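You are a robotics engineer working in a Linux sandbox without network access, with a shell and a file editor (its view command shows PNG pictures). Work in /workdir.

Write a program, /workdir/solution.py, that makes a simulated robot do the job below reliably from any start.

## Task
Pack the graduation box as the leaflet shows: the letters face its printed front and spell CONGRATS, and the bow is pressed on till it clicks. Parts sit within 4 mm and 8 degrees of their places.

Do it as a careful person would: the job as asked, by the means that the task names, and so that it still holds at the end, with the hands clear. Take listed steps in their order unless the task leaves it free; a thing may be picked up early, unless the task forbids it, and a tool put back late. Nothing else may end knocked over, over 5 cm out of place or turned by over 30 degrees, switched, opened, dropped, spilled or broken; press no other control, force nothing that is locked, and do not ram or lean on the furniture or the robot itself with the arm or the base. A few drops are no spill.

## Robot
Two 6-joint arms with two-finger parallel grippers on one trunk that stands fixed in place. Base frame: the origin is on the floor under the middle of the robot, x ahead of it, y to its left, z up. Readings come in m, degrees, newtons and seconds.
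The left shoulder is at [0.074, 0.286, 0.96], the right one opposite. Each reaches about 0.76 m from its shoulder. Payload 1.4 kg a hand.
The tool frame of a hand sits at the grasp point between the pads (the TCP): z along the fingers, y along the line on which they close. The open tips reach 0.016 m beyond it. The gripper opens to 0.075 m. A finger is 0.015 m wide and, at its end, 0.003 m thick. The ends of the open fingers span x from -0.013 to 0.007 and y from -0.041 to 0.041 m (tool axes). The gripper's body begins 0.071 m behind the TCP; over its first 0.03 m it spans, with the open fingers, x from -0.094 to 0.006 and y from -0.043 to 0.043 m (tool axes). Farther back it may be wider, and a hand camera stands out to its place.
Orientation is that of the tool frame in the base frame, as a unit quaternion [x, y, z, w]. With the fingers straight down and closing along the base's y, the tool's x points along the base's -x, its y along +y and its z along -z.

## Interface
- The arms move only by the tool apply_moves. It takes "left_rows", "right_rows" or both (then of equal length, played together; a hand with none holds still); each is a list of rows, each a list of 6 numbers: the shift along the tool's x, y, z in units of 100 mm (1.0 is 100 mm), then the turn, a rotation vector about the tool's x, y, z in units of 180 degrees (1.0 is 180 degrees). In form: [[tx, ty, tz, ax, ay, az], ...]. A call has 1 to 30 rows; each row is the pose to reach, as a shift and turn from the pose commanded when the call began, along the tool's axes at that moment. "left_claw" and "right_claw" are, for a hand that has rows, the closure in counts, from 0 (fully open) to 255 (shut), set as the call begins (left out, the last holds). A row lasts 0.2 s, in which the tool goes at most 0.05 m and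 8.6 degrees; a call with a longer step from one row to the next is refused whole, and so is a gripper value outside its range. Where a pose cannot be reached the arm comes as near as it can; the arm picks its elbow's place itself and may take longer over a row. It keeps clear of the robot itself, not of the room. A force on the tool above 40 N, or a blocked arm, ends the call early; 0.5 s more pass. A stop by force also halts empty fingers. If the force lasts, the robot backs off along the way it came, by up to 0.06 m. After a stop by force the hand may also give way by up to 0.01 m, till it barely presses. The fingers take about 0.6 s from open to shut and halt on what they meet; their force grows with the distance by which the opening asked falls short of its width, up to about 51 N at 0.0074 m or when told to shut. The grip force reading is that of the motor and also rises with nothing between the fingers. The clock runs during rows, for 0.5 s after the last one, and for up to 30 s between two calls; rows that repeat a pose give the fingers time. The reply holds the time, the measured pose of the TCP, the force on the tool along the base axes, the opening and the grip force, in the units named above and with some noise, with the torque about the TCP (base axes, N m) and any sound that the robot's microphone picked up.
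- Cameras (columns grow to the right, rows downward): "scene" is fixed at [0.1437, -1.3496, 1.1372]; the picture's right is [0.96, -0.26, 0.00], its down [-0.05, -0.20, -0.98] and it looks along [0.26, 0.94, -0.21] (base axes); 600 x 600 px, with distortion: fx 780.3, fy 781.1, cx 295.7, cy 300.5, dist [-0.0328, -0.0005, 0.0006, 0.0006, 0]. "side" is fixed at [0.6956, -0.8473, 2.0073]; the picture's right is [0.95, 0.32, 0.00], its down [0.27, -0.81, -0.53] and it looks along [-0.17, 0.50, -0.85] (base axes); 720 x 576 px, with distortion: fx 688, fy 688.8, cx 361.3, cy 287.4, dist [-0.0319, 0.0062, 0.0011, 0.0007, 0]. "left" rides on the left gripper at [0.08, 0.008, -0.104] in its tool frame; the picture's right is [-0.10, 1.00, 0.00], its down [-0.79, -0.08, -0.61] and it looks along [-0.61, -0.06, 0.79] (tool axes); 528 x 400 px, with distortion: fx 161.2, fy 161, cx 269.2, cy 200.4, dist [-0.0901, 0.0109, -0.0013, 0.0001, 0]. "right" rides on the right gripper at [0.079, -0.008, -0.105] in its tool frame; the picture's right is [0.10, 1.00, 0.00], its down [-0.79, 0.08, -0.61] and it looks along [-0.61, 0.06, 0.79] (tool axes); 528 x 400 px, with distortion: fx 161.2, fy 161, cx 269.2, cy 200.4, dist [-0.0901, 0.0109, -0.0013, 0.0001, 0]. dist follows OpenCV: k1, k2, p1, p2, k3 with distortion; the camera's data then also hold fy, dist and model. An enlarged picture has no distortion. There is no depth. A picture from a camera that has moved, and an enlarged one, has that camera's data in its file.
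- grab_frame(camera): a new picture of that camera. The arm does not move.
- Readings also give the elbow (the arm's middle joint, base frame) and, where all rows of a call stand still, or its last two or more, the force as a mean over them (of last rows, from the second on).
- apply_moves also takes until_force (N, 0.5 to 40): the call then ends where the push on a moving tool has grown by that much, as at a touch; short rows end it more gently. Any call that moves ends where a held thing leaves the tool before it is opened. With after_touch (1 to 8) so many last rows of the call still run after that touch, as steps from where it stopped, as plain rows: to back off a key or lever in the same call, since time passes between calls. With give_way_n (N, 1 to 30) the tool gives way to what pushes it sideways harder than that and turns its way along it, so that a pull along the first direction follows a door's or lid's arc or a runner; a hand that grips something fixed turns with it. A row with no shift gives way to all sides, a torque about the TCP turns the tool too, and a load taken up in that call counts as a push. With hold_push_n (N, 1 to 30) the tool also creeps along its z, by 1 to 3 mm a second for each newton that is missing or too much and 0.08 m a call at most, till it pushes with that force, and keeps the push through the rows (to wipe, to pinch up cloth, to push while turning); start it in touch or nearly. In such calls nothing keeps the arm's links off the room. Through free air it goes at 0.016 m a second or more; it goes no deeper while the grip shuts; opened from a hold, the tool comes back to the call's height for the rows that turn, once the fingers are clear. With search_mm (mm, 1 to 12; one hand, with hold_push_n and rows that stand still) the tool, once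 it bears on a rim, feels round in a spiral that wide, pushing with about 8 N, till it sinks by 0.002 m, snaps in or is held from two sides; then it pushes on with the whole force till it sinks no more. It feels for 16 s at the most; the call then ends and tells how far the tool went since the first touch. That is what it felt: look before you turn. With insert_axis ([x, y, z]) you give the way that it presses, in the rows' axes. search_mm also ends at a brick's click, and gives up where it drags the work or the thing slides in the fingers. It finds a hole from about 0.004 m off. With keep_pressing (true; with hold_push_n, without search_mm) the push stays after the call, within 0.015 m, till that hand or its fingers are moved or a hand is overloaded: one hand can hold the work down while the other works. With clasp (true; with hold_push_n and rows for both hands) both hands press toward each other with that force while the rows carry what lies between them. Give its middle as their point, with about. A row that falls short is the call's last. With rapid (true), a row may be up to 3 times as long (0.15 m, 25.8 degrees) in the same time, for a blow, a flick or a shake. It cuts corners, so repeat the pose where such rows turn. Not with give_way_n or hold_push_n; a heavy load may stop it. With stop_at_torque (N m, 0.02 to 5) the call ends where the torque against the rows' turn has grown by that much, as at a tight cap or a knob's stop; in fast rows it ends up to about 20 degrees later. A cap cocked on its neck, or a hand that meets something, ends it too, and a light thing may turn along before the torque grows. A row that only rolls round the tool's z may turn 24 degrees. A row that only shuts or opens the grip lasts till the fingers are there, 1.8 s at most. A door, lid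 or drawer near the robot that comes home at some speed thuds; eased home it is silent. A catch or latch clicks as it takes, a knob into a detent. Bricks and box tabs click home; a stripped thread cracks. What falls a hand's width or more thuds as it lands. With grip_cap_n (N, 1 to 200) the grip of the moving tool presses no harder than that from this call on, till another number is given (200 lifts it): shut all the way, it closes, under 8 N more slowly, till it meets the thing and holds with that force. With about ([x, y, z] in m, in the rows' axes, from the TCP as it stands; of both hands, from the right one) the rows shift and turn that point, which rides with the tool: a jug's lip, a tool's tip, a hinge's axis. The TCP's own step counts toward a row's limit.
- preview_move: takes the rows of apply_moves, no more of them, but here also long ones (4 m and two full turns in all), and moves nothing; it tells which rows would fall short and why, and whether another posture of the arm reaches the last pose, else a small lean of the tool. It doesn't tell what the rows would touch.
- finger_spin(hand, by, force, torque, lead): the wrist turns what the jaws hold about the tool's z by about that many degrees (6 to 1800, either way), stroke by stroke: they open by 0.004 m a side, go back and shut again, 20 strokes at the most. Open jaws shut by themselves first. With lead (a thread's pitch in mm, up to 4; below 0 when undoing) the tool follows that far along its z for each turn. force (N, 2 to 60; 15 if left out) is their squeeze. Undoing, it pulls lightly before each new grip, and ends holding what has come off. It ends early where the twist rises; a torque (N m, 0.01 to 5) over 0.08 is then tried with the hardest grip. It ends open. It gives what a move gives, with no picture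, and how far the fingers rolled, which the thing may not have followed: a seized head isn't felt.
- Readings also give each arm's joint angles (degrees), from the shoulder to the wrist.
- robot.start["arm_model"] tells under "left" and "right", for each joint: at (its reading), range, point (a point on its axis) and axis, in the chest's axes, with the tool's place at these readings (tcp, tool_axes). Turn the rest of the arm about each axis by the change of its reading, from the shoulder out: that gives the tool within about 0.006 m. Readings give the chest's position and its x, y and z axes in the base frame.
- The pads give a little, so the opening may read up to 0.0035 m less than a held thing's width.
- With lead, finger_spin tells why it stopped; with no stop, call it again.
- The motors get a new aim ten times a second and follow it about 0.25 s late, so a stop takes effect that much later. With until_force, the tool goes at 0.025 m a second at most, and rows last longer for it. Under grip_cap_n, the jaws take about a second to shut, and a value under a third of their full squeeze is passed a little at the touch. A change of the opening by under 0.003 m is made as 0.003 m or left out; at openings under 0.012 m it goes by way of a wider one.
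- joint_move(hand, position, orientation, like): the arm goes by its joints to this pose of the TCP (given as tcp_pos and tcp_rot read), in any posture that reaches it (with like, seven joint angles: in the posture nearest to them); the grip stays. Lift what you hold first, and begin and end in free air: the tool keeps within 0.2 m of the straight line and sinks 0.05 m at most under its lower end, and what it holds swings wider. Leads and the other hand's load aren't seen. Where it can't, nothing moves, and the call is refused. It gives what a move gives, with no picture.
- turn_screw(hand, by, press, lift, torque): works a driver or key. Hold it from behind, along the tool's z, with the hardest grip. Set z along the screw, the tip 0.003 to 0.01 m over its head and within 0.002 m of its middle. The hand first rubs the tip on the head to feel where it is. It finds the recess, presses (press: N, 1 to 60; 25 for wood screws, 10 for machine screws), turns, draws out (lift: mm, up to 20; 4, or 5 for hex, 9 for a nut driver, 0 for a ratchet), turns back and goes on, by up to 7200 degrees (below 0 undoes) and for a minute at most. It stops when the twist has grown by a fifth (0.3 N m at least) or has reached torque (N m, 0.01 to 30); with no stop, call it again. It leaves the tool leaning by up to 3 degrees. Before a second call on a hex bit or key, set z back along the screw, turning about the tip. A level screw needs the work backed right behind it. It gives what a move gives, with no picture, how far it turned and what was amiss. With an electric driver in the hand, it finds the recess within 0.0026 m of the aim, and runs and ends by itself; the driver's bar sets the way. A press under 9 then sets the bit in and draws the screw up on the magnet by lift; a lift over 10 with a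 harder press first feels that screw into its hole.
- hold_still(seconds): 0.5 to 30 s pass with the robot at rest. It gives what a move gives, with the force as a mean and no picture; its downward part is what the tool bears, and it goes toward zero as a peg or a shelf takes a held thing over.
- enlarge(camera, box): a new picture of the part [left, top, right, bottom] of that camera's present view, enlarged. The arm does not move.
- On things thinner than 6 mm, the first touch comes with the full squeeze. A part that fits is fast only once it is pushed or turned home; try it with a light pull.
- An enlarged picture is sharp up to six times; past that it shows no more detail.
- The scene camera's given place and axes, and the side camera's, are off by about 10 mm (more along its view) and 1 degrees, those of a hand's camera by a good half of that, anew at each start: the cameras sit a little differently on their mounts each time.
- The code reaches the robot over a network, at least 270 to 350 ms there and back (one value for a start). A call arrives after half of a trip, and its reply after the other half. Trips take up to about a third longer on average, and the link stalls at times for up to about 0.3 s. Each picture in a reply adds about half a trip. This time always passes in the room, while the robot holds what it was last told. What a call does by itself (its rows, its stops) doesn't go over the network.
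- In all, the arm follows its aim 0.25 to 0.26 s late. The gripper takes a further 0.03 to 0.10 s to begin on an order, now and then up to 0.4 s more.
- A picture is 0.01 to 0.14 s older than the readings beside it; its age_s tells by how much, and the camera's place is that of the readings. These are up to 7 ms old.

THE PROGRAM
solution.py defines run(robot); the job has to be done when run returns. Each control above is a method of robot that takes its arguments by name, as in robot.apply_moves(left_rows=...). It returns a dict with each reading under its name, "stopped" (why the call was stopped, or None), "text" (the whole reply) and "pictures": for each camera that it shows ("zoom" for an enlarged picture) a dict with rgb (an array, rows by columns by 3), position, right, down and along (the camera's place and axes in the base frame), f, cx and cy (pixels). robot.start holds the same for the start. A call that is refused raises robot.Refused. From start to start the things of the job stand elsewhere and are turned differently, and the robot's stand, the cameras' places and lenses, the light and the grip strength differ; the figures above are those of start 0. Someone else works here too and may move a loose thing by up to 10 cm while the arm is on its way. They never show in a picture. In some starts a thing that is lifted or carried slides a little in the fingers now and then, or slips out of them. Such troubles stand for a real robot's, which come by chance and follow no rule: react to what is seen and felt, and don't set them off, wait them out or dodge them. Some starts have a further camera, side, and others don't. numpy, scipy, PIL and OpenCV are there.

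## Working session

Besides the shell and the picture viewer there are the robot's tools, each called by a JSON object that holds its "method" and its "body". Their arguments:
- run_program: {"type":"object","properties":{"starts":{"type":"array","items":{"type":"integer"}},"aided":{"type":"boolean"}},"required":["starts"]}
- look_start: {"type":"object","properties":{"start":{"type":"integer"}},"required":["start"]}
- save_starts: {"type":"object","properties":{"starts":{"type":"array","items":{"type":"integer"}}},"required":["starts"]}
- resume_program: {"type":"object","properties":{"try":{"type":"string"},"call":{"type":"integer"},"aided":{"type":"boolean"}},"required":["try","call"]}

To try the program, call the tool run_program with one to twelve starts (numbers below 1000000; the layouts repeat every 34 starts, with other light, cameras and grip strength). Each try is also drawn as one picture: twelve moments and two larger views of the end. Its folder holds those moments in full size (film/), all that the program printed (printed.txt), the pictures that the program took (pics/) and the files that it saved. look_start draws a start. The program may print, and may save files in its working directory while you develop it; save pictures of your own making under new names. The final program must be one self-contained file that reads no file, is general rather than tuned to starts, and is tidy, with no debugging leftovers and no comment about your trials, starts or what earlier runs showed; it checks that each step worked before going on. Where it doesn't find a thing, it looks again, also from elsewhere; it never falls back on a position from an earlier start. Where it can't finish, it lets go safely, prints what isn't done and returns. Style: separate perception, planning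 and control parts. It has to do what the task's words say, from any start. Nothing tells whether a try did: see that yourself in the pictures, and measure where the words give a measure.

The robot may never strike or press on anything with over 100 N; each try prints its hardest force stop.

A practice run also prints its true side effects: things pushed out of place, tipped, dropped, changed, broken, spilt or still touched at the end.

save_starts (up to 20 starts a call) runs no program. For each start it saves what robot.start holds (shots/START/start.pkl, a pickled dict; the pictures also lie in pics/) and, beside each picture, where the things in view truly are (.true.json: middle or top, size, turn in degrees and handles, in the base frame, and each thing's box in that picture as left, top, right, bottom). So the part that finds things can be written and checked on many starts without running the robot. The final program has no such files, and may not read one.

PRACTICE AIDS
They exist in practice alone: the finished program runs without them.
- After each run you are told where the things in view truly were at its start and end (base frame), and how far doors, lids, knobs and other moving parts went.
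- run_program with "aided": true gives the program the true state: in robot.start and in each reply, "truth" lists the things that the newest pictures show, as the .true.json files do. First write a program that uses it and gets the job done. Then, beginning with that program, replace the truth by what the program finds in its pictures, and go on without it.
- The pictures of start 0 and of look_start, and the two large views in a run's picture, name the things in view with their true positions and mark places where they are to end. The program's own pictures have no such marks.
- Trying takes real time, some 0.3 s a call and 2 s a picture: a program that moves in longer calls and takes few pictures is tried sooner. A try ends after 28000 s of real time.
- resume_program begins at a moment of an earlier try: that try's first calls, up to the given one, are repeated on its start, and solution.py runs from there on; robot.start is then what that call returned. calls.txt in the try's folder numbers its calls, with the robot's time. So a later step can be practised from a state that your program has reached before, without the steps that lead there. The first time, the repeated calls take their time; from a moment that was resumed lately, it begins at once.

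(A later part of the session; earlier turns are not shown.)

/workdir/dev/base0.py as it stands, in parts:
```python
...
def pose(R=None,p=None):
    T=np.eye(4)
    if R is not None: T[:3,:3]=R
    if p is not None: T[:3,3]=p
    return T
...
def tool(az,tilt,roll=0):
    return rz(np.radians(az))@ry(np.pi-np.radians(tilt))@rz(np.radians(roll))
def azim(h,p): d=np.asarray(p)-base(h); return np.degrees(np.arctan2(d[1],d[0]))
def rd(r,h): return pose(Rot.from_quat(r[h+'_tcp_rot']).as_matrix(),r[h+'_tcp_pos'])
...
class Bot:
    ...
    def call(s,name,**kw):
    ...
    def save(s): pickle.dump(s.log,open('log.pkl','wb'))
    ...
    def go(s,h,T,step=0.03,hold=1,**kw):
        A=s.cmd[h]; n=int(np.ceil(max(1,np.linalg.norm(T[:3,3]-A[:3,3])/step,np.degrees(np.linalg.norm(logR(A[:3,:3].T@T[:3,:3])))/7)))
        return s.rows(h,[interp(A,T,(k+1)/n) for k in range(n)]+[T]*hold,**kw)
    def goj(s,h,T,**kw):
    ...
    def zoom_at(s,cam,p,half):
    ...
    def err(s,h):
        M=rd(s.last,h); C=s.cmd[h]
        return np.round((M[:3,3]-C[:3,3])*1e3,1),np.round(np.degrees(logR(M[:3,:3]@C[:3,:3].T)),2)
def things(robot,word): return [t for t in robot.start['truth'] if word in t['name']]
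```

```bash
cd /workdir; cat dev/fit0.py; cat dev/runs.py; cat dev/e2.py; cat dev/grid.py dev/tr.py dev/mont.py
```

```text
from runs import *
from scipy.optimize import least_squares
class View:
    def __init__(s,e):
        s.raw=img(e); s.rgb=cv2.GaussianBlur(s.raw.astype(np.float32),(0,0),0.7); c=e['cam']; s.f=c['f']; s.c=np.array([c['cx'],c['cy']]); s.C=e['C'].copy(); s.e=e
        s.H,s.W=s.rgb.shape[:2]
        m=s.rgb.reshape(-1,3)[::7]; v=m.mean(1); sat=(m.max(1)-m.min(1))/(v+1)
        ok=(sat<0.3)&(v>70)
        s.white=np.median(m[ok],0) if ok.sum()>200 else np.array([150,150,145.])
        s.n=s.rgb/s.white.astype(np.float32)
    def proj(s,P,C=None):
        C=s.C if C is None else C
        d=(P-C[:3,3])@C[:3,:3]
        return s.f*d[:,:2]/np.maximum(d[:,2:],1e-3)+s.c
    def depth(s,P): return (P-s.C[:3,3])@s.C[:3,2]
def ramp(x,a,b): return np.clip((x-a)/(b-a),0,1).astype(np.float32)
def member(v,kind):
    r,g,b=v.n[...,0],v.n[...,1],v.n[...,2]; t=r+g+b+0.05
    if kind=='blue': return ramp((b-r)/t,0.06,0.16)
    if kind=='gold': return ramp((np.minimum(r,g*1.3)-b)/t,0.1,0.25)
    if kind=='dark': return ramp(t/3,0.65,0.45)*ramp((v.n.max(2)-v.n.min(2))/t,0.2,0.1)
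    if kind=='sat': return np.maximum(ramp((v.n.max(2)-v.n.min(2))/t,0.1,0.22),ramp(t/3,0.45,0.3))
def hullidx(uv,part):
    h=part[cv2.convexHull(uv[part].astype(np.float32),returnPoints=False).ravel()]
    p=uv[h]
    if np.sum(p[:,0]*np.roll(p[:,1],-1)-p[:,1]*np.roll(p[:,0],-1))<0: h=h[::-1]
    return h
def inside(poly,pts):
    d=np.roll(poly,-1,0)-poly; n=np.c_[d[:,1],-d[:,0]]; n/=np.linalg.norm(n,axis=1,keepdims=True)+1e-9
    return -np.max(pts@n.T-np.sum(poly*n,1),1)
def samples(v,P,parts,holes=(),sp=4,occl=()):
    uv=v.proj(P); z=v.depth(P); out=[]
    parts=[p[z[p]>0.01] for p in parts]; parts=[p for p in parts if len(p)>2]
    H=[hullidx(uv,p) for p in parts]
    def along(h):
        a=h;b=np.roll(h,-1); L=np.linalg.norm(uv[b]-uv[a],axis=1); cum=np.r_[0,np.cumsum(L)]
        s=np.arange(sp/2,min(cum[-1],2e4),sp); k=np.searchsorted(cum,s)-1; w=(s-cum[k])/L[k]
        pt=uv[a[k]]*(1-w[:,None])+uv[b[k]]*w[:,None]; d=(uv[b[k]]-uv[a[k]])/L[k][:,None]
        w=w*z[a[k]]/(w*z[a[k]]+(1-w)*z[b[k]])
        return a[k],b[k],w,pt,np.c_[d[:,1],-d[:,0]]
    for i,h in enumerate(H):
        a,b,w,pt,n=along(h); ok=np.ones(len(a),bool)
        for j,g in enumerate(H):
            if j!=i: ok&=inside(uv[g],pt)<(0.0 if j>i else -0.05)
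        out.append([x[ok] for x in(a,b,w,pt,n)])
    for t,u in holes:
        if min(z[t].min(),z[u].min())<0.01: continue
        ht,hu=hullidx(uv,t),hullidx(uv,u)
        for h,g in((ht,hu),(hu,ht)):
            a,b,w,pt,n=along(h); ok=inside(uv[g],pt)>0
            for o in occl: ok&=inside(uv[hullidx(uv,o)],pt)<-2
            out.append([x[ok] for x in(a,b,w,pt,-n)])
    a,b,w,pt,n=[np.concatenate(x) for x in zip(*out)]
    ok=(pt[:,0]>3)&(pt[:,0]<v.W-4)&(pt[:,1]>3)&(pt[:,1]<v.H-4)
    return a[ok],b[ok],w[ok],pt[ok],n[ok]
def prof(im,pt,n,t):
    g=(pt[:,None,:]+t[...,None]*n[:,None,:]).astype(np.float32)
    return cv2.remap(im,g[...,0],g[...,1],cv2.INTER_LINEAR,borderMode=cv2.BORDER_REPLICATE)
def edges(v,m,pt,n,L):
    t=np.arange(-L-3,L+4,1.0); p=prof(m,pt,n,t[None])
    sc=(p[:,:-6]+p[:,1:-5]+p[:,2:-4]-p[:,4:-2]-p[:,5:-1]-p[:,6:])/3; tt=t[3:-3]
    k=np.argmax(sc-0.25*(tt/L)**2,1); s=sc[np.arange(len(k)),k]; d=tt[k]
    t=np.arange(-4,4.01,0.5); c=prof(v.rgb,pt,n,d[:,None]+t[None])
    dv=c[:,:3].mean(1)-c[:,-3:].mean(1); dv/=np.linalg.norm(dv,axis=1,keepdims=True)+1e-6
    y=np.einsum('ntc,nc->nt',c,dv); g=np.maximum(y[:,:-1]-y[:,1:],0); g=np.maximum(g-0.4*g.max(1,keepdims=True),0)+1e-9
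    d=d+(g*(t[:-1]+0.25)).sum(1)/g.sum(1)
    return pt+d[:,None]*n,s>0.5
def xf(T,P): return P@T[:3,:3].T+T[:3,3]
def twist(x,about): R=rotv(x[3:6]); return pose(R,x[:3]+about-R@about)
def rect(a,b,z,n=1):
    c=np.array([[a,b],[-a,b],[-a,-b],[a,-b],[a,b]]); u=np.arange(n)[:,None]/n
    p=np.concatenate([c[i]*(1-u)+c[i+1]*u for i in range(4)]); return np.c_[p,np.full(len(p),z)]
def ring(r,z,x=0,y=0,n=24): a=np.arange(n)*2*np.pi/n; return np.c_[x+r*np.cos(a),y+r*np.sin(a),np.full(n,z)]
def pack(L):
    i=np.cumsum([0]+[len(x) for x in L]); return np.concatenate(L),[np.arange(i[k],i[k+1]) for k in range(len(L))]
def draw(v,S,name,up=2):
    im=cv2.resize(v.raw[...,::-1],None,fx=up,fy=up,interpolation=cv2.INTER_CUBIC)
    for p,c in S:
        for q in p: cv2.circle(im,tuple(np.round((q+0.5)*up*4-2).astype(int)),4,c,-1,cv2.LINE_AA,2)
    if name: cv2.imwrite(name,im)
    return im
def bundle(views,shape,x0,free,kind,Ls=(40,30,20,12,8,5,3,3),centre=None,prior=0.003):
    # shape(x)->(P world, parts, holes, occl); every view has a free pose
    x=np.array(x0,float); M=[member(v,kind) for v in views]
    for it,L in enumerate(Ls):
        P,parts,holes,occl=shape(x); cen=P.mean(0); data=[]
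        for v,m in zip(views,M):
            a,b,w,pt,n=samples(v,P,parts,holes,4,occl); e,ok=edges(v,m,pt,n,L); data.append((a[ok],b[ok],w[ok,None],e[ok],n[ok]))
        fr=free if L<=8 else []
        def res(y):
            xx=x.copy(); xx[fr]+=y[:len(fr)]; P=shape(xx)[0]; R=[]
            for i,(v,(a,b,w,e,n)) in enumerate(zip(views,data)):
                d=y[len(fr)+6*i:][:6]; C=twist(d,cen)@v.C
                R.append(np.sum((v.proj(P[a]*(1-w)+P[b]*w,C)-e)*n,1)); R.append(d/[.02,.02,.02,.1,.1,.1]*max(1,L/3))
            R.append(y[:len(fr)]/prior)
            return np.concatenate(R)
        s=least_squares(res,np.zeros(len(fr)+6*len(views)),loss='cauchy',f_scale=max(0.5,L/5),x_scale=0.01,max_nfev=12)
        x[fr]+=s.x[:len(fr)]
        for i,v in enumerate(views): v.C=twist(s.x[len(fr)+6*i:][:6],cen)@v.C
    P,parts,holes,occl=shape(x); ims=[]
    for v,(a,b,w,e,n) in zip(views,data):
        p=v.proj(P[a]*(1-w)+P[b]*w); r=np.sum((p-e)*n,1); v.res=r
        ims.append(draw(v,[(samples(v,P,parts,holes,4,occl)[3],(0,0,255)),(e,(0,255,0))],None))
    return x,ims
def report(v):
    D=v.C@inv(v.e['C']); h=v.e['name']; s='%s %s n=%d med|r|=%.2f'%(os.path.basename(v.e['file'])[:3],h[:2],len(v.res),np.median(abs(v.res)))
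    if h in SIG:
        T=rd(v.e['last'],h); dT=inv(T)@D@T
        print(s,'q',np.round(np.degrees(qq(v.e['last'],h))),'dTCP(base)',np.round(((D@T)[:3,3]-T[:3,3])*1e3,1),'rot(tool)',np.round(np.degrees(logR(dT[:3,:3])),2),'rot(base)',np.round(np.degrees(logR(D[:3,:3])),2))
    else: print(s,np.round((v.C[:3,3]-v.e['C'][:3,3])*1e3,1),np.round(np.degrees(logR(D[:3,:3])),2))
def objpose(t): return pose(rz(np.radians(t['yaw'])),[t['centre'][0],t['centre'][1],t['foot_top_z'][0]])
import pickle,glob,json,cv2,numpy as np,os
from base0 import *
def rundir(n,start=None):
    L=sorted(glob.glob(f'/workdir/runs/{n:03d}_start{"*" if start is None else start}'))
    return L[0]
def loadrun(n,start=None):
    d=rundir(n,start); log=pickle.load(open(d+'/log.pkl','rb'))
    files=[f for f in sorted(glob.glob(d+'/pics/*.png'),key=lambda f:int(os.path.basename(f).split('_')[0])) if not os.path.basename(f).startswith('000')]
    pics=[]
    for e in log:
        if 'pic' in e:
            e['file']=files[e['pic']]; c=e['cam']; e['C']=pose(np.c_[c['right'],c['down'],c['along']],c['position']); e['name']=e['kw']['camera']; pics.append(e)
    return log,pics
def img(e): return cv2.imread(e['file'])[...,::-1].copy()
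np.set_printoptions(precision=4,suppress=True,linewidth=170)
def run(robot):
    b=Bot(robot)
    try: body(b,robot)
    finally: b.save()
def lookpose(h,p,dist,tilt,daz=0,roll=0,ray=(-0.35,0,0.937)):
    R=tool(azim(h,p)+daz,tilt,roll); cam=np.array([0.08,0,-0.104])
    T=pose(R,np.array(p)-R@(cam+dist*np.array(ray)/np.linalg.norm(ray)))
    q=ik(h,T)
    if q is None or T[2,3]<0.85 or q[2]<0.4 or q[3]>1.48: return None
    if (T@[0.1,0,-0.13,1])[2]<0.88 or T[0,3]>0.6: return None
    return T
def body(b,robot):
    rng=np.random.default_rng(1)
    box=things(robot,'box')[0]['centre']; ins=things(robot,'insert')[0]['centre']
    home={'left':pose(tool(10,10),[0.35,0.42,0.95]),'right':pose(tool(-10,10),[0.35,-0.42,0.95])}
    for h in home: b.goj(h,home[h])
    for h in ('right','left'):
        for k in range(26):
            p=ins if h=='right' and k>=16 else box
            if k==16: b.goj(h,home[h])
            while True:
                T=lookpose(h,p,rng.uniform(0.2,0.36),rng.uniform(-10,45),rng.uniform(-50,50),rng.uniform(-50,50),(rng.uniform(-.45,0.1),rng.uniform(-.3,.3),1))
                if T is not None: break
            b.goj(h,T,**{h+'_claw':[0,128,60,200][k%4]}); b.claw(h,[0,128,60,200][k%4],1)
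            b.zoom(h,[100,20,440,277])
            if k%4==1:
                q=ik(h,T); T2=fk(h,q+np.radians([3,-3,-3,-3,4,4]));
                if ik(h,T2) is not None:
                    b.goj(h,T2); b.goj(h,T); b.claw(h,128,1); b.zoom(h,[100,20,440,277])
        b.goj(h,home[h])
    # fingers seen by their own camera over the bare table, and by the fixed cameras
    for h,p in (('right',[0.42,-0.25,0.84]),('left',[0.42,0.2,0.84])):
        b.goj(h,pose(tool(0,0),np.add(p,[0,0,0.05]))); b.go(h,pose(tool(0,0),p))
        for c in(0,100,200):
            b.claw(h,c,3); b.zoom(h,[180,150,360,286])
        for roll in (0,45,90,-60):
            b.goj(h,pose(tool(0,0,roll),np.add(p,[-0.03,0,0.04])),**{h+'_claw':0}); b.claw(h,0,2)
            if h=='right': b.zoom_at('scene',rd(b.last,h)[:3,3]+[0,0,0.06],0.12)
        b.goj(h,home[h])
import sys,cv2,numpy as np
def grid(files,out,cols=3,w=600,h=600,label=True):
    ims=[]
    for f in files:
        im=cv2.imread(f) if isinstance(f,str) else f
        s=min(w/im.shape[1],h/im.shape[0])
        im=cv2.resize(im,None,fx=s,fy=s,interpolation=cv2.INTER_CUBIC if s>1 else cv2.INTER_AREA)
        c=np.zeros((h,w,3),np.uint8); c[:min(h,im.shape[0]),:min(w,im.shape[1])]=im[:h,:w]
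        if label and isinstance(f,str): cv2.putText(c,'/'.join(f.split('/')[-3:]).replace('/pics','').replace('.png',''),(3,14),0,0.45,(0,255,255),1)
        ims.append(c)
    while len(ims)%cols: ims.append(np.zeros_like(ims[0]))
    cv2.imwrite(out,np.vstack([np.hstack(ims[i:i+cols]) for i in range(0,len(ims),cols)]))
if __name__=='__main__':
    grid(sys.argv[4:],'/workdir/dev/g.png',int(sys.argv[1]),int(sys.argv[2]),int(sys.argv[3]))
import json,glob,numpy as np
def truth(i):
    T=[]
    for f in glob.glob(f'/workdir/shots/{i}/pics/*.true.json'):
        for t in json.load(open(f))['things']:
            if not any(t['name']==u['name'] and t['centre']==u['centre'] for u in T): T.append(t)
    return T
if __name__=='__main__':
    names=set()
    for i in range(20):
        T=truth(i)
        names|={t['name'] for t in T}
        print(i,len(T))
        seen=set()
        for t in T:
            n=t['name']
            if 'cake' in n or 'pick' in n:
                k=n.split()[-1]
                if k in seen: continue
                seen.add(k)
            print('    ',n,t['centre'],t['size'],t['yaw'],t['foot_top_z'])
        print('    cakes',[tuple(t['centre'][:2]) for t in T if 'cake' in t['name']])
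    print(names)
import pickle, numpy as np, cv2, sys
def load(i): return pickle.load(open(f'/workdir/shots/{i}/start.pkl','rb'))
if __name__=='__main__':
    for i in range(20):
        s=load(i)
        print(i, {k:(v['rgb'].shape[:2], np.round(v['position'],2).tolist(), v['f']) for k,v in s['pictures'].items() if k in('scene','side')}, s['left_tcp_pos'], s['right_tcp_pos'])
    for cam in ('scene','side'):
      for part in range(2):
        ims=[]
        for i in range(part*10,part*10+10):
            s=load(i)
            if cam in s['pictures']:
                im=s['pictures'][cam]['rgb'][...,::-1].copy()
                im=cv2.resize(im,(480,int(480*im.shape[0]/im.shape[1])),interpolation=cv2.INTER_AREA)
                c=np.zeros((480,480,3),np.uint8); c[:im.shape[0]]=im[:480]
            else: c=np.zeros((480,480,3),np.uint8)
            cv2.putText(c,str(i),(5,25),0,1,(0,255,255),2)
            ims.append(c)
        ims+= [np.zeros_like(ims[0])]*2
        cv2.imwrite(f'/workdir/dev/m_{cam}{part}.png',np.vstack([np.hstack(ims[r*4:r*4+4]) for r in range(3)]))
```

View /workdir/start0/pics/000_side.png

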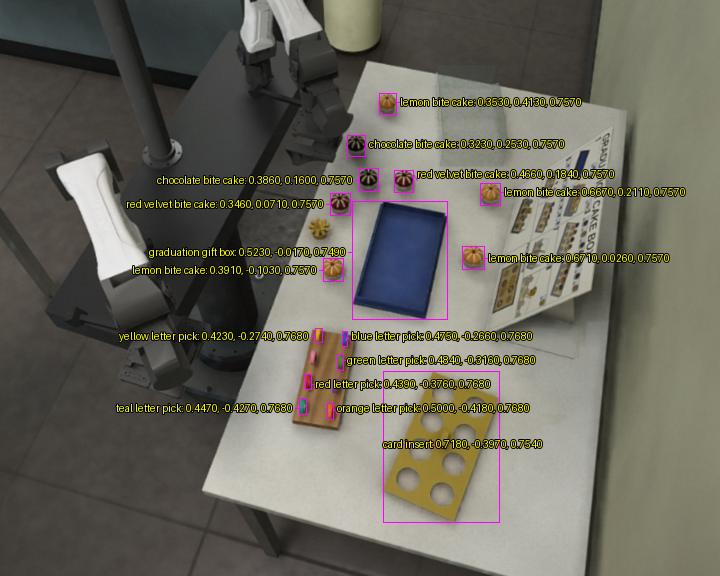

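```bash
cd /workdir; python3 dev/tr.py | grep -v pick | head -120; cat dev/g3.py; cat dev/g5.py
```

```text
0 16
     graduation gift box [0.523, -0.017, 0.749] [0.277, 0.159, 0.024] -85.0 [0.737, 0.761]
     card insert [0.718, -0.397, 0.754] [0.258, 0.139, 0.034] 85.0 [0.737, 0.771]
     chocolate bite cake [0.323, 0.253, 0.757] [0.045, 0.045, 0.039] 151.0 [0.737, 0.776]
    cakes [(0.323, 0.253), (0.353, 0.413), (0.346, 0.071), (0.671, 0.026), (0.667, 0.211), (0.466, 0.184), (0.391, -0.103), (0.386, 0.16)]
1 16
     graduation gift box [0.504, 0.026, 0.749] [0.272, 0.155, 0.023] -91.0 [0.737, 0.761]
     card insert [0.62, -0.343, 0.754] [0.253, 0.136, 0.033] 89.0 [0.737, 0.77]
     chocolate bite cake [0.414, 0.3, 0.756] [0.044, 0.044, 0.038] 139.0 [0.737, 0.776]
    cakes [(0.414, 0.3), (0.31, 0.128), (0.638, 0.05), (0.523, 0.227), (0.41, 0.559), (0.481, 0.482), (0.489, 0.403), (0.325, 0.206)]
2 16
     graduation gift box [0.634, -0.003, 0.75] [0.264, 0.151, 0.023] 73.0 [0.738, 0.761]
     card insert [0.733, -0.425, 0.754] [0.245, 0.132, 0.032] 22.0 [0.738, 0.77]
     chocolate bite cake [0.527, 0.239, 0.757] [0.043, 0.043, 0.037] 108.0 [0.738, 0.775]
    cakes [(0.527, 0.239), (0.444, 0.358), (0.41, 0.181), (0.44, 0.253), (0.596, 0.327), (0.602, 0.469), (0.479, 0.073), (0.468, 0.435)]
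3 16
     graduation gift box [0.538, -0.024, 0.742] [0.263, 0.15, 0.023] -86.0 [0.731, 0.754]
     card insert [0.673, -0.426, 0.747] [0.244, 0.131, 0.032] -149.0 [0.731, 0.763]
     chocolate bite cake [0.688, 0.021, 0.75] [0.043, 0.043, 0.037] -100.0 [0.731, 0.768]
    cakes [(0.688, 0.021), (0.378, 0.496), (0.362, 0.048), (0.683, 0.132), (0.418, 0.285), (0.431, 0.378), (0.449, 0.163), (0.556, 0.197)]
4 16
     graduation gift box [0.499, -0.105, 0.747] [0.267, 0.153, 0.023] -97.0 [0.735, 0.758]
     card insert [0.615, -0.511, 0.752] [0.248, 0.134, 0.032] 60.0 [0.735, 0.768]
     chocolate bite cake [0.381, -0.01, 0.754] [0.044, 0.044, 0.038] 136.0 [0.735, 0.773]
    cakes [(0.381, -0.01), (0.604, 0.076), (0.63, -0.075), (0.468, 0.123), (0.425, 0.206), (0.379, 0.083), (0.415, 0.281), (0.478, 0.383)]
5 16
     graduation gift box [0.631, 0.033, 0.746] [0.274, 0.157, 0.023] -80.0 [0.734, 0.758]
     card insert [0.727, -0.306, 0.751] [0.255, 0.137, 0.033] 148.0 [0.734, 0.768]
     chocolate bite cake [0.518, 0.574, 0.754] [0.045, 0.045, 0.039] 174.0 [0.734, 0.773]
    cakes [(0.518, 0.574), (0.535, 0.501), (0.456, 0.189), (0.572, 0.288), (0.477, 0.371), (0.642, 0.275), (0.483, 0.274), (0.74, 0.236)]
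6 16
     graduation gift box [0.589, -0.055, 0.751] [0.26, 0.148, 0.022] -111.0 [0.74, 0.762]
     card insert [0.619, -0.407, 0.756] [0.241, 0.13, 0.032] 10.0 [0.74, 0.772]
     chocolate bite cake [0.595, 0.168, 0.758] [0.042, 0.042, 0.037] -70.0 [0.74, 0.777]
    cakes [(0.595, 0.168), (0.505, 0.316), (0.432, 0.402), (0.407, 0.097), (0.515, 0.196), (0.441, 0.512), (0.417, -0.106), (0.421, 0.298)]
7 16
     graduation gift box [0.636, -0.09, 0.744] [0.268, 0.153, 0.023] 93.0 [0.732, 0.755]
     card insert [0.586, -0.448, 0.749] [0.249, 0.134, 0.033] 79.0 [0.732, 0.765]
     chocolate bite cake [0.469, 0.032, 0.751] [0.044, 0.044, 0.038] -59.0 [0.732, 0.77]
    cakes [(0.469, 0.032), (0.398, 0.441), (0.371, 0.184), (0.465, 0.123), (0.372, -0.002), (0.37, 0.338), (0.443, 0.245), (0.442, 0.354)]
8 16
     graduation gift box [0.585, -0.077, 0.754] [0.264, 0.151, 0.023] -97.0 [0.742, 0.765]
     card insert [0.67, -0.402, 0.758] [0.245, 0.132, 0.032] 97.0 [0.742, 0.774]
     chocolate bite cake [0.44, 0.011, 0.761] [0.043, 0.043, 0.037] -55.0 [0.742, 0.779]
    cakes [(0.44, 0.011), (0.348, 0.346), (0.468, 0.341), (0.353, 0.033), (0.412, 0.263), (0.511, 0.453), (0.402, 0.114), (0.36, 0.192)]
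9 16
     graduation gift box [0.588, 0.105, 0.744] [0.277, 0.158, 0.024] -88.0 [0.732, 0.756]
     card insert [0.752, -0.272, 0.749] [0.257, 0.139, 0.034] -59.0 [0.732, 0.766]
     chocolate bite cake [0.511, 0.412, 0.751] [0.045, 0.045, 0.039] -68.0 [0.732, 0.771]
    cakes [(0.511, 0.412), (0.485, 0.504), (0.736, 0.09), (0.471, 0.572), (0.396, 0.487), (0.626, 0.309), (0.477, 0.306), (0.406, 0.28)]
10 16
     graduation gift box [0.601, -0.027, 0.757] [0.278, 0.159, 0.024] -112.0 [0.745, 0.769]
     card insert [0.724, -0.341, 0.762] [0.258, 0.139, 0.034] 163.0 [0.745, 0.779]
     chocolate bite cake [0.389, 0.073, 0.765] [0.045, 0.045, 0.039] -2.0 [0.745, 0.784]
    cakes [(0.389, 0.073), (0.419, 0.403), (0.431, 0.489), (0.424, 0.317), (0.635, 0.217), (0.506, 0.387), (0.521, 0.246), (0.419, 0.165)]
11 16
     graduation gift box [0.597, -0.038, 0.752] [0.261, 0.149, 0.022] -79.0 [0.741, 0.764]
     card insert [0.698, -0.374, 0.757] [0.242, 0.13, 0.032] 3.0 [0.741, 0.773]
     chocolate bite cake [0.422, 0.196, 0.76] [0.042, 0.042, 0.037] 11.0 [0.741, 0.778]
    cakes [(0.422, 0.196), (0.393, 0.433), (0.361, 0.122), (0.463, 0.007), (0.387, 0.361), (0.495, 0.549), (0.399, -0.075), (0.353, 0.533)]
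12 16
     graduation gift box [0.423, -0.09, 0.752] [0.278, 0.159, 0.024] -93.0 [0.74, 0.764]
     card insert [0.598, -0.406, 0.757] [0.258, 0.139, 0.034] -8.0 [0.74, 0.774]
     chocolate bite cake [0.313, 0.147, 0.76] [0.045, 0.045, 0.039] -104.0 [0.74, 0.779]
    cakes [(0.313, 0.147), (0.283, 0.466), (0.226, -0.186), (0.288, 0.065), (0.242, 0.283), (0.276, 0.354), (0.559, -0.056), (0.386, 0.393)]
13 16
     graduation gift box [0.441, -0.05, 0.757] [0.259, 0.148, 0.022] -87.0 [0.746, 0.768]
     card insert [0.515, -0.44, 0.762] [0.24, 0.129, 0.031] -52.0 [0.746, 0.777]
     chocolate bite cake [0.381, 0.313, 0.764] [0.042, 0.042, 0.036] -121.0 [0.746, 0.783]
    cakes [(0.381, 0.313), (0.281, 0.464), (0.307, 0.103), (0.293, 0.191), (0.264, 0.35), (0.364, 0.413), (0.575, -0.014), (0.518, 0.155)]
14 16
     graduation gift box [0.543, -0.024, 0.751] [0.268, 0.153, 0.023] -93.0 [0.739, 0.762]
     card insert [0.727, -0.397, 0.756] [0.249, 0.134, 0.033] -22.0 [0.739, 0.772]
     chocolate bite cake [0.554, 0.35, 0.758] [0.044, 0.044, 0.038] 71.0 [0.739, 0.777]
    cakes [(0.554, 0.35), (0.405, 0.376), (0.394, 0.128), (0.5, 0.265), (0.55, 0.433), (0.405, 0.227), (0.454, 0.459), (0.4, 0.054)]
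15 16
     graduation gift box [0.586, 0.038, 0.746] [0.264, 0.151, 0.023] -88.0 [0.735, 0.757]
     card insert [0.778, -0.282, 0.751] [0.245, 0.132, 0.032] -6.0 [0.735, 0.767]
     chocolate bite cake [0.388, 0.257, 0.753] [0.043, 0.043, 0.037] -68.0 [0.735, 0.772]
    cakes [(0.388, 0.257), (0.447, 0.129), (0.365, 0.447), (0.469, 0.244), (0.397, 0.351), (0.471, 0.402), (0.718, 0.11), (0.422, 0.035)]
16 16
     graduation gift box [0.583, 0.023, 0.749] [0.271, 0.155, 0.023] -82.0 [0.737, 0.76]
     card insert [0.646, -0.3, 0.754] [0.252, 0.136, 0.033] 57.0 [0.737, 0.77]
     chocolate bite cake [0.336, 0.098, 0.756] [0.044, 0.044, 0.038] 31.0 [0.737, 0.775]
    cakes [(0.336, 0.098), (0.325, 0.535), (0.415, 0.178), (0.426, 0.362), (0.433, 0.255), (0.336, 0.418), (0.434, 0.091), (0.353, 0.287)]
17 16
     graduation gift box [0.606, 0.0, 0.745] [0.264, 0.151, 0.023] -78.0 [0.734, 0.756]
     card insert [0.67, -0.336, 0.75] [0.245, 0.132, 0.032] -82.0 [0.734, 0.766]
     chocolate bite cake [0.421, 0.213, 0.752] [0.043, 0.043, 0.037] -79.0 [0.734, 0.771]
    cakes [(0.421, 0.213), (0.413, 0.357), (0.529, 0.298), (0.734, 0.064), (0.395, 0.456), (0.499, 0.179), (0.41, 0.142), (0.485, 0.514)]
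18 16
     graduation gift box [0.517, -0.081, 0.746] [0.268, 0.153, 0.023] 107.0 [0.735, 0.758]
     card insert [0.599, -0.416, 0.751] [0.249, 0.134, 0.033] -119.0 [0.735, 0.767]
     chocolate bite cake [0.328, 0.026, 0.754] [0.044, 0.044, 0.038] 110.0 [0.735, 0.773]
    cakes [(0.328, 0.026), (0.206, 0.325), (0.297, 0.13), (0.301, 0.322), (0.245, 0.026), (0.431, 0.488), (0.305, 0.218), (0.222, 0.205)]
19 16
     graduation gift box [0.607, 0.054, 0.746] [0.273, 0.156, 0.023] -88.0 [0.735, 0.758]
     card insert [0.655, -0.239, 0.751] [0.253, 0.136, 0.033] -86.0 [0.735, 0.768]
     chocolate bite cake [0.496, 0.406, 0.754] [0.044, 0.044, 0.038] -90.0 [0.735, 0.773]
    cakes [(0.496, 0.406), (0.421, 0.144), (0.42, 0.258), (0.447, 0.562), (0.432, 0.337), (0.442, 0.469), (0.522, 0.248), (0.597, 0.249)]
from fit0 import *
out=pickle.load(open('cal.pkl','rb'))
MASS=[(1,1.3,[0,0,.13]),(2,1.0,[-.05,0,.13]),(3,.45,[-.02,0,.06]),(4,.4,[0,0,.02]),(5,.6,[0,0,.07])]
def gravity(h,q):
    s=SIG[h]; Rs=[];Ps=[];A=[]
    R=rz(s*q[0]); p=np.zeros(3); Rs.append(R);Ps.append(p);A.append([0,0,s]); p=R@[0.02,0,0]
    for j,o in((1,[0,0,.264]),(2,[-.06,0,.245]),(3,[0,0,.074])):
        R=R@ry(q[j]); Rs.append(R);Ps.append(p);A.append(R[:,1]); p=p+R@o
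    R=R@rx(s*(q[4]-np.pi/2)); Rs.append(R);Ps.append(p);A.append(s*R[:,0])
    R=R@rz(s*q[5]); Rs.append(R);Ps.append(p);A.append(s*R[:,2])
    t=np.zeros(6)
    for j in range(6):
        for l,m,c in MASS:
            if l>=j: t[j]+=np.dot(A[j],np.cross(Ps[l]+Rs[l]@c-Ps[j],[0,0,-9.81*m]))
    return t
if __name__=='__main__':
  for st,DD in out.items():
    for h in SIG:
        D=[d for d in DD if d['h']==h]
        for d in D:
            d['q']=ik(h,d['T']); d['g']=gravity(h,d['q']); d['M']=inv(d['T'])@d['C0']; d['e']=d['q']-ik(h,d['cmd'])
        M0=D[0]['M']; M0=pose(Rot.from_matrix([d['M'][:3,:3] for d in D]).mean().as_matrix(),np.mean([d['M'][:3,3] for d in D],0))
        for name,use in(('offs',[0]),('offs+grav',[0,1]),('+back',[0,1,2]),('+gain',[0,1,3]),('+sin',[0,1,4,5]),('all',[0,1,2,3,4,5])):
            def res(x,pr=True):
                R=[]; J=x[16:].reshape(-1,6)
                for d in D:
                    F=[np.ones(6),d['g']/[1,5,5,1,1,1],np.sign(d['e']),d['q']-[0,.5,1.5,.5,1.57,0],np.sin(d['q']),np.cos(d['q'])]
                    q=d['q']+sum(J[i]*F[u] for i,u in enumerate(use))
                    C=fk(h,q)@M0@pose(rotv(x[3:6]),x[:3])
                    w=x[11:14] if d['ins'] else x[6:9]
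                    W=twist(np.r_[w[0],w[1],x[9],0,0,w[2]],np.array([.6,-.4,.75]) if d['ins'] else np.array([.43,-.07,.75]))
                    E=W@d['C']; t=(E@inv(C)@fk(h,q))[:3,3]-fk(h,q)[:3,3]
                    R+=list(t/0.0005)+list(logR(E[:3,:3]@C[:3,:3].T)/0.002)
                if pr: R+=list(x[:6]/[.005,.005,.005,.01,.01,.01])+list(x[6:16]/[.0005,.0005,.008,.0005,1,.0005,.0005,.008,1,1])+list(x[16:]/0.05)
                return np.array(R)
            s=least_squares(res,np.zeros(16+6*len(use)),x_scale=0.01)
            r=res(s.x,False).reshape(-1,6); print(st,h,name,'rms mm',np.round(r[:,:3].std(0)*.5,2),'deg',np.round(np.degrees(r[:,3:].std(0)*.002),2),'mount',np.round(s.x[:3]*1e3,1),np.round(np.degrees(s.x[3:6]),2))
            if name in('offs','offs+grav','all'): print('     ',np.round(np.degrees(s.x[16:].reshape(-1,6)),2).tolist())
from fit0 import *
from grid import grid
Z=np.array([16,14,8,0,-10,-25,-42])*1e-3
# per section: x back, x front, y inner back, y inner front, y outer back, y outer front
S0=np.array([[3,-7,0,0,2,2],[4,-9,0,0,3,3],[4.5,-13,0,0,4,3.5],[5,-18,.3,.3,6,4],[5,-24,.6,.6,10,5],[5.5,-35,1,1,16,6],[6,-52,2,2,21,8]])*1e-3
def fingers(S,gap):
    G=[]
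    for s in(1,-1):
        sec=[np.array([[a[0],s*(gap/2+a[2]),z],[a[1],s*(gap/2+a[3]),z],[a[0],s*(gap/2+a[4]),z],[a[1],s*(gap/2+a[5]),z]]) for a,z in zip(S,Z)]
        G+=[np.r_[sec[i],sec[i+1]] for i in range(len(Z)-1)]
    return pack(G)
V=[];groups={}
for st in (12,13):
    log,pics=loadrun(7,st)
    for k,e in enumerate(pics):
        own=e['name'] in SIG
        if own and not(k>=66 or k%5==2): continue
        h=e['name'] if own else 'right'
        v=View(e); v.gap=e['last'][h+'_finger_gap']; v.key=(st,h) if own else (st,k); v.own=own
        if not own and st==13: continue
        groups.setdefault(v.key,inv(rd(e['last'],h))@v.C); v.m=member(v,'dark'); V.append(v)
        if not own: v.m=ramp(v.n.mean(2),0.6,0.42)*ramp((v.n.max(2)-v.n.min(2))/(v.n.sum(2)+.05),0.2,0.1)
keys=list(groups); X={k:np.zeros(6) for k in keys}; S=S0.copy()
def cam(k,x): return twist(x,np.zeros(3))@groups[k]
for L in(40,30,20,12,8,5,4,3,3,3):
    data=[]
    for v in V:
        v.C=cam(v.key,X[v.key]); P,parts=fingers(S,v.gap); a,b,w,pt,n=samples(v,P,parts,(),3)
        ok=(P[a,2]*(1-w)+P[b,2]*w)>-0.04; a,b,w,pt,n=[x[ok] for x in(a,b,w,pt,n)]
        e,ok=edges(v,v.m,pt,n,L); data.append((a[ok],b[ok],w[ok,None],e[ok],n[ok]))
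    fr=L<=12
    def res(y):
        SS=y[6*len(keys):].reshape(-1,6) if fr else S; R=[]; PP={}
        for v,(a,b,w,e,n) in zip(V,data):
            i=keys.index(v.key); P=PP.setdefault(v.gap,None)
            if P is None: P=PP[v.gap]=fingers(SS,v.gap)[0]
            R.append(np.sum((v.proj(P[a]*(1-w)+P[b]*w,cam(v.key,y[6*i:6*i+6]))-e)*n,1))
        for i,k in enumerate(keys): R.append(y[6*i:6*i+6]/([.01]*3+[.003]*3 if k[1] in SIG else [.02]*3+[.03]*3))
        R.append((SS-S0).ravel()/0.004); R.append((SS[:3,2:4]).ravel()/0.001); R.append([(SS[1,0]-0.004)/1e-4])
        return np.concatenate(R)
    y=np.concatenate([X[k] for k in keys]+([S.ravel()] if fr else []))
    y=least_squares(res,y,loss='soft_l1',f_scale=max(.4,L/8),x_scale=0.01,max_nfev=10).x
    for i,k in enumerate(keys): X[k]=y[6*i:6*i+6]
    if fr: S=y[6*len(keys):].reshape(-1,6)
print(np.round(S*1e3,2).tolist())
for k in keys: print(k,np.round(X[k][:3]*1e3,1),np.round(np.degrees(X[k][3:]),2), np.round(cam(k,X[k])[:3,3]*1e3,1))
ims=[];rr=[]
for v,(a,b,w,e,n) in zip(V,data):
    v.C=cam(v.key,X[v.key]); P,parts=fingers(S,v.gap); r=np.sum((v.proj(P[a]*(1-w)+P[b]*w)-e)*n,1); rr.append(round(float(np.median(abs(r))),2))
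    ims.append(draw(v,[(samples(v,P,parts,(),3)[3],(0,0,255)),(e,(0,255,0))],None))
print(rr); i=[k for k,v in enumerate(V) if not v.own]
grid([ims[k] for k in i+[i[0]-3,i[-1]+2]],'g1.png',3,620,600)
```

```bash
cd /workdir; ls runs/006_start12/pics | head -100 | tr '\n' ' '; ls runs/006_start12; cat dev/e1.py
```

```text
000_left.json 000_left.png 000_right.json 000_right.png 000_scene.json 000_scene.png 000_side.json 000_side.png 004_zoom.json 004_zoom.png 005_zoom.json 005_zoom.png 006_zoom.json 006_zoom.png 007_zoom.json 007_zoom.png 008_zoom.json 008_zoom.png 009_zoom.json 009_zoom.png 010_zoom.json 010_zoom.png 011_zoom.json 011_zoom.png 012_zoom.json 012_zoom.png 013_zoom.json 013_zoom.png 017_zoom.json 017_zoom.png 018_zoom.json 018_zoom.png 022_zoom.json 022_zoom.png 023_zoom.json 023_zoom.png 028_zoom.json 028_zoom.png 029_zoom.json 029_zoom.png 034_zoom.json 034_zoom.png 038_zoom.json 038_zoom.png 044_zoom.json 044_zoom.png 049_zoom.json 049_zoom.png 054_zoom.json 054_zoom.png 055_zoom.json 055_zoom.png 059_zoom.json 059_zoom.png 060_zoom.json 060_zoom.png 063_zoom.json 063_zoom.png 064_zoom.json 064_zoom.png 068_zoom.json 068_zoom.png 069_zoom.json 069_zoom.png 074_zoom.json 074_zoom.png 075_zoom.json 075_zoom.png 079_zoom.json 079_zoom.png 083_zoom.json 083_zoom.png 088_zoom.json 088_zoom.png 094_zoom.json 094_zoom.png 097_zoom.json 097_zoom.png 101_zoom.json 101_zoom.png 104_zoom.json 104_zoom.png 109_zoom.json 109_zoom.png 113_zoom.json 113_zoom.png 117_zoom.json 117_zoom.png 122_zoom.json 122_zoom.png 127_zoom.json 127_zoom.png 131_zoom.json 131_zoom.png 135_zoom.json 135_zoom.png 138_zoom.json 138_zoom.png calls.txt
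film
film.png
log.pkl
pics
printed.txt
solution.py
def run(robot):
    b=Bot(robot)
    try: body(b,robot)
    finally: b.save()
def look(b,h,p,dist,tilt,daz=0,roll=0):
    # put point p on a ray above the fingertips in the hand picture
    R=tool(azim(h,p)+daz,tilt,roll)
    ray=np.array([-0.35,0,0.937]); cam=np.array([0.08,0,-0.104])
    T=pose(R,np.array(p)-R@(cam+dist*ray))
    if ik(h,T) is None or T[2,3]<0.80: print('skip',p,dist,tilt,daz,T[:3,3]); return False
    up=b.cmd[h].copy()
    if up[2,3]<0.86: up[2,3]=0.86; b.go(h,up)
    U=T.copy(); U[2,3]=max(U[2,3],0.86)
    if ik(h,U) is not None: b.goj(h,U)
    b.go(h,T); print(h,b.err(h)); return True
def body(b,robot):
    box=things(robot,'box')[0]['centre']; ins=things(robot,'insert')[0]['centre']
    b.goj('left',pose(tool(10,10),[0.35,0.42,0.95]))
    b.goj('right',pose(tool(-10,10),[0.35,-0.42,0.95]))
    for cam in('scene','side'):
        for p,half in((box,0.17),(ins,0.17),([0.3,-0.39,0.77],0.1),([0.35,-0.42,1.03],0.14),([0.35,0.42,1.03],0.14)):
            b.zoom_at(cam,p,half)
    h='right'
    for p,half,L in ((ins,0.15,[(0.3,10,0),(0.25,30,0),(0.22,40,20),(0.2,45,-20)]),([0.3,-0.39,0.77],0.06,[(0.2,0,0),(0.2,30,0),(0.18,20,50),(0.18,20,-50)]),
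                     (box,0.15,[(0.33,0,0),(0.28,20,0),(0.25,20,-35),(0.22,40,0),(0.25,10,40)]),([0.226,-0.186,0.76],0.03,[(0.2,-15,0),(0.2,0,0),(0.2,15,20)])):
        for d,t,a in L:
            if look(b,h,p,d,t,a):
                b.zoom_at(h,p,half)
                if p is ins or p is box: b.zoom_at(h,p,0.05)
    b.goj('right',pose(tool(-10,10),[0.35,-0.42,0.95]))
    h='left'
    for p,half,L in ((box,0.15,[(0.33,10,0),(0.28,20,0),(0.25,20,35),(0.22,40,0),(0.25,20,-40)]),([0.386,0.393,0.76],0.03,[(0.2,-15,0),(0.2,0,0),(0.2,30,0),(0.19,45,20)]),([0.55,0.33,0.8],0.15,[(0.3,0,0),(0.25,30,0),(0.25,40,25),(0.22,55,0)])):
        for d,t,a in L:
            if look(b,h,p,d,t,a):
                b.zoom_at(h,p,half)
```

```bash
cd /workdir; P=runs/006_start12/pics; python3 dev/grid.py 3 528 400 $P/034_zoom.png $P/038_zoom.png $P/044_zoom.png $P/117_zoom.png $P/122_zoom.png $P/127_zoom.png $P/131_zoom.png $P/135_zoom.png $P/138_zoom.png
```

```text
(no output)
```

View /workdir/dev/g.png

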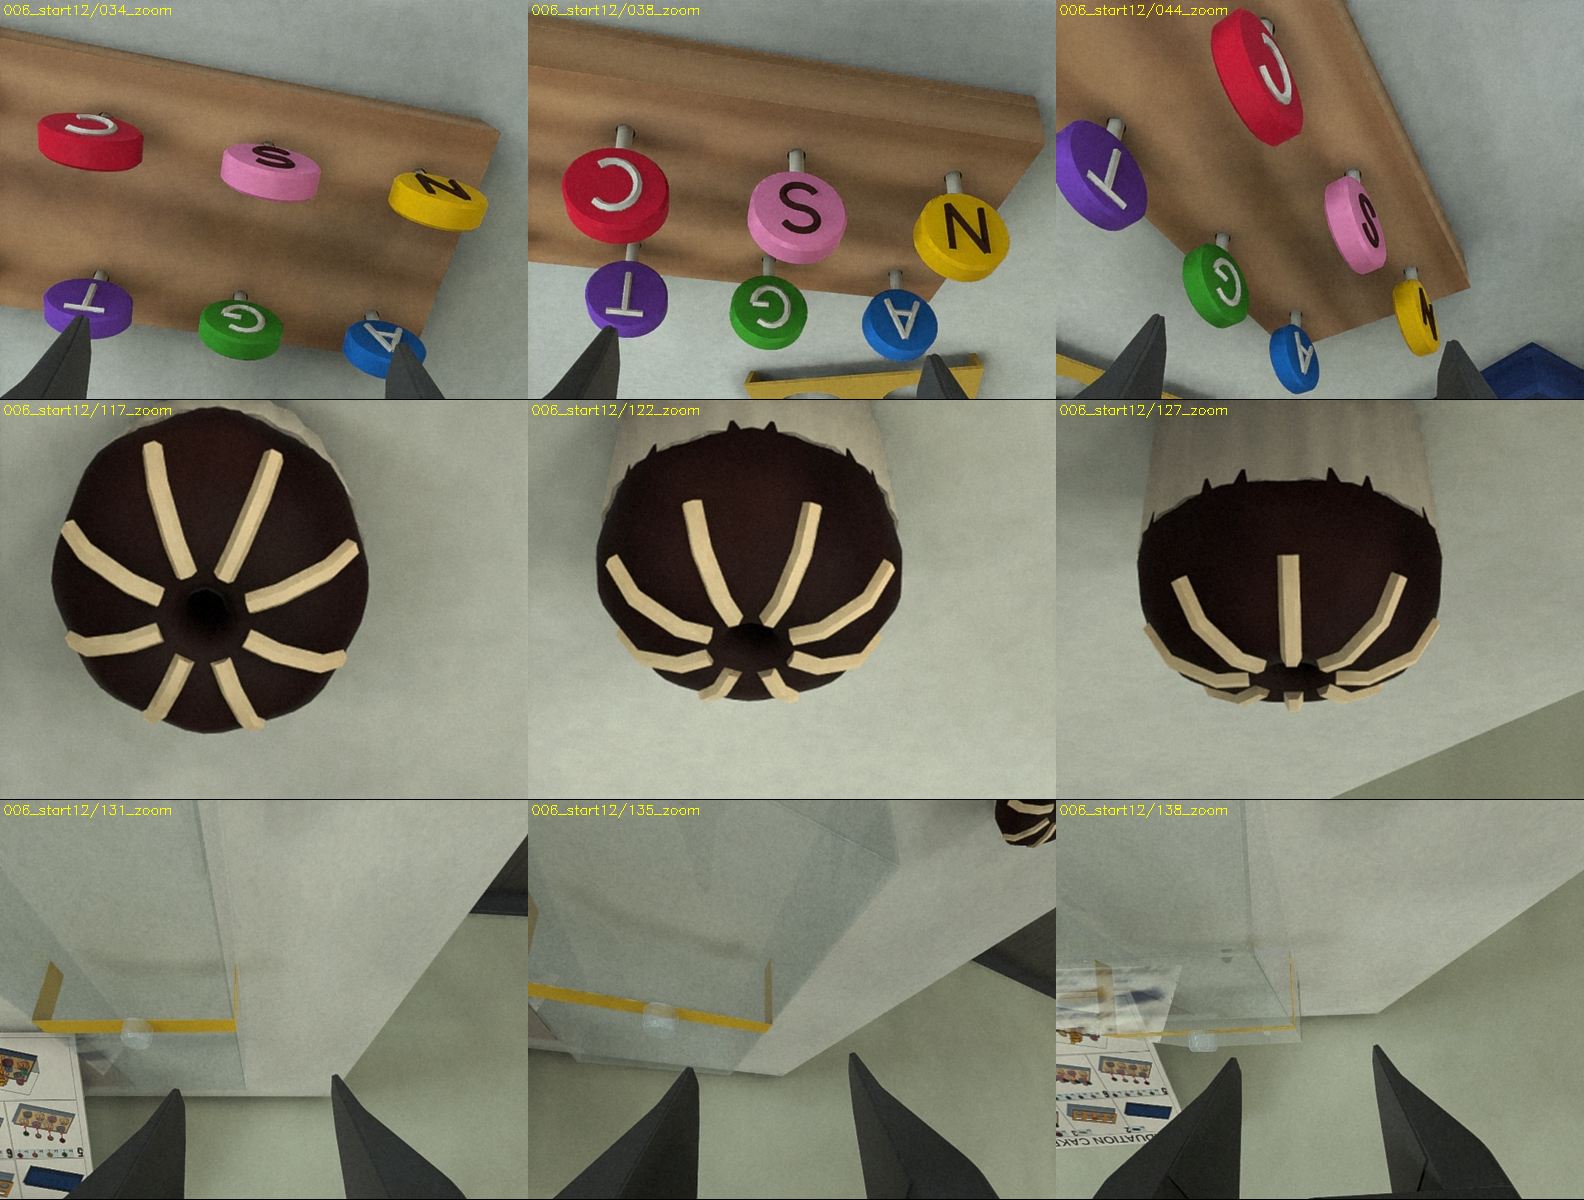

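```bash
cd /workdir; cat > dev/e3.py <<'EOF'
def run(robot):
    b=Bot(robot)
    try: body(b,robot)
    finally: b.save()
def body(b,robot):
    t=things(robot,'box')[0]; box=np.array(t['centre']); z0=t['foot_top_z'][0]
    home={'left':pose(tool(10,10),[0.35,0.42,0.95]),'right':pose(tool(-10,10),[0.35,-0.42,0.95])}
    for h in home: b.goj(h,home[h])
    h='right'; p=box+[-0.03,0,0]; R=tool(azim(h,p),38)
    b.goj(h,pose(R,[p[0],p[1],z0+0.1]),right_claw=255)
    b.go(h,pose(R,[p[0],p[1],z0+0.05])); print(b.err(h))
    r=b.go(h,pose(R,[p[0],p[1],z0-0.0]),step=0.004,until_force=8); print(r['text'])
    M=rd(b.last,h); print('touch z',M[2,3]-z0)
    r=b.call('apply_moves',right_rows=[[0]*6]*2); print(r['text'])
    b.cmd[h]=rd(b.last,h)
    T=b.cmd[h].copy(); T[2,3]+=0.006; b.go(h,T); print(rd(b.last,h)[:3,3]-M[:3,3])
    T=T.copy(); T[0,3]-=0.15; r=b.go(h,T,step=0.01); print(r['text'])
    b.call('grab_frame',camera='side')
    T=T.copy(); T[2,3]+=0.1; b.go(h,T)
    # camera collision
    p=np.array([0.62,-0.15,0]); R=tool(azim(h,p),65)
    b.goj(h,pose(R,[p[0],p[1],z0+0.14]))
    r=b.go(h,pose(R,[p[0],p[1],z0+0.0]),step=0.005,until_force=12); print(r['text'])
    print('touch z',rd(b.last,h)[2,3]-z0)
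    b.zoom_at('scene',rd(b.last,h)[:3,3]+[-0.08,0,0.03],0.15)
    b.call('apply_moves',right_rows=[[-0.3,0,0,0,0,0],[-0.6,0,0,0,0,0],[-0.9,0,0,0,0,0]])
EOF
cat dev/base0.py dev/e3.py > solution.py
```

```text
(no output)
```

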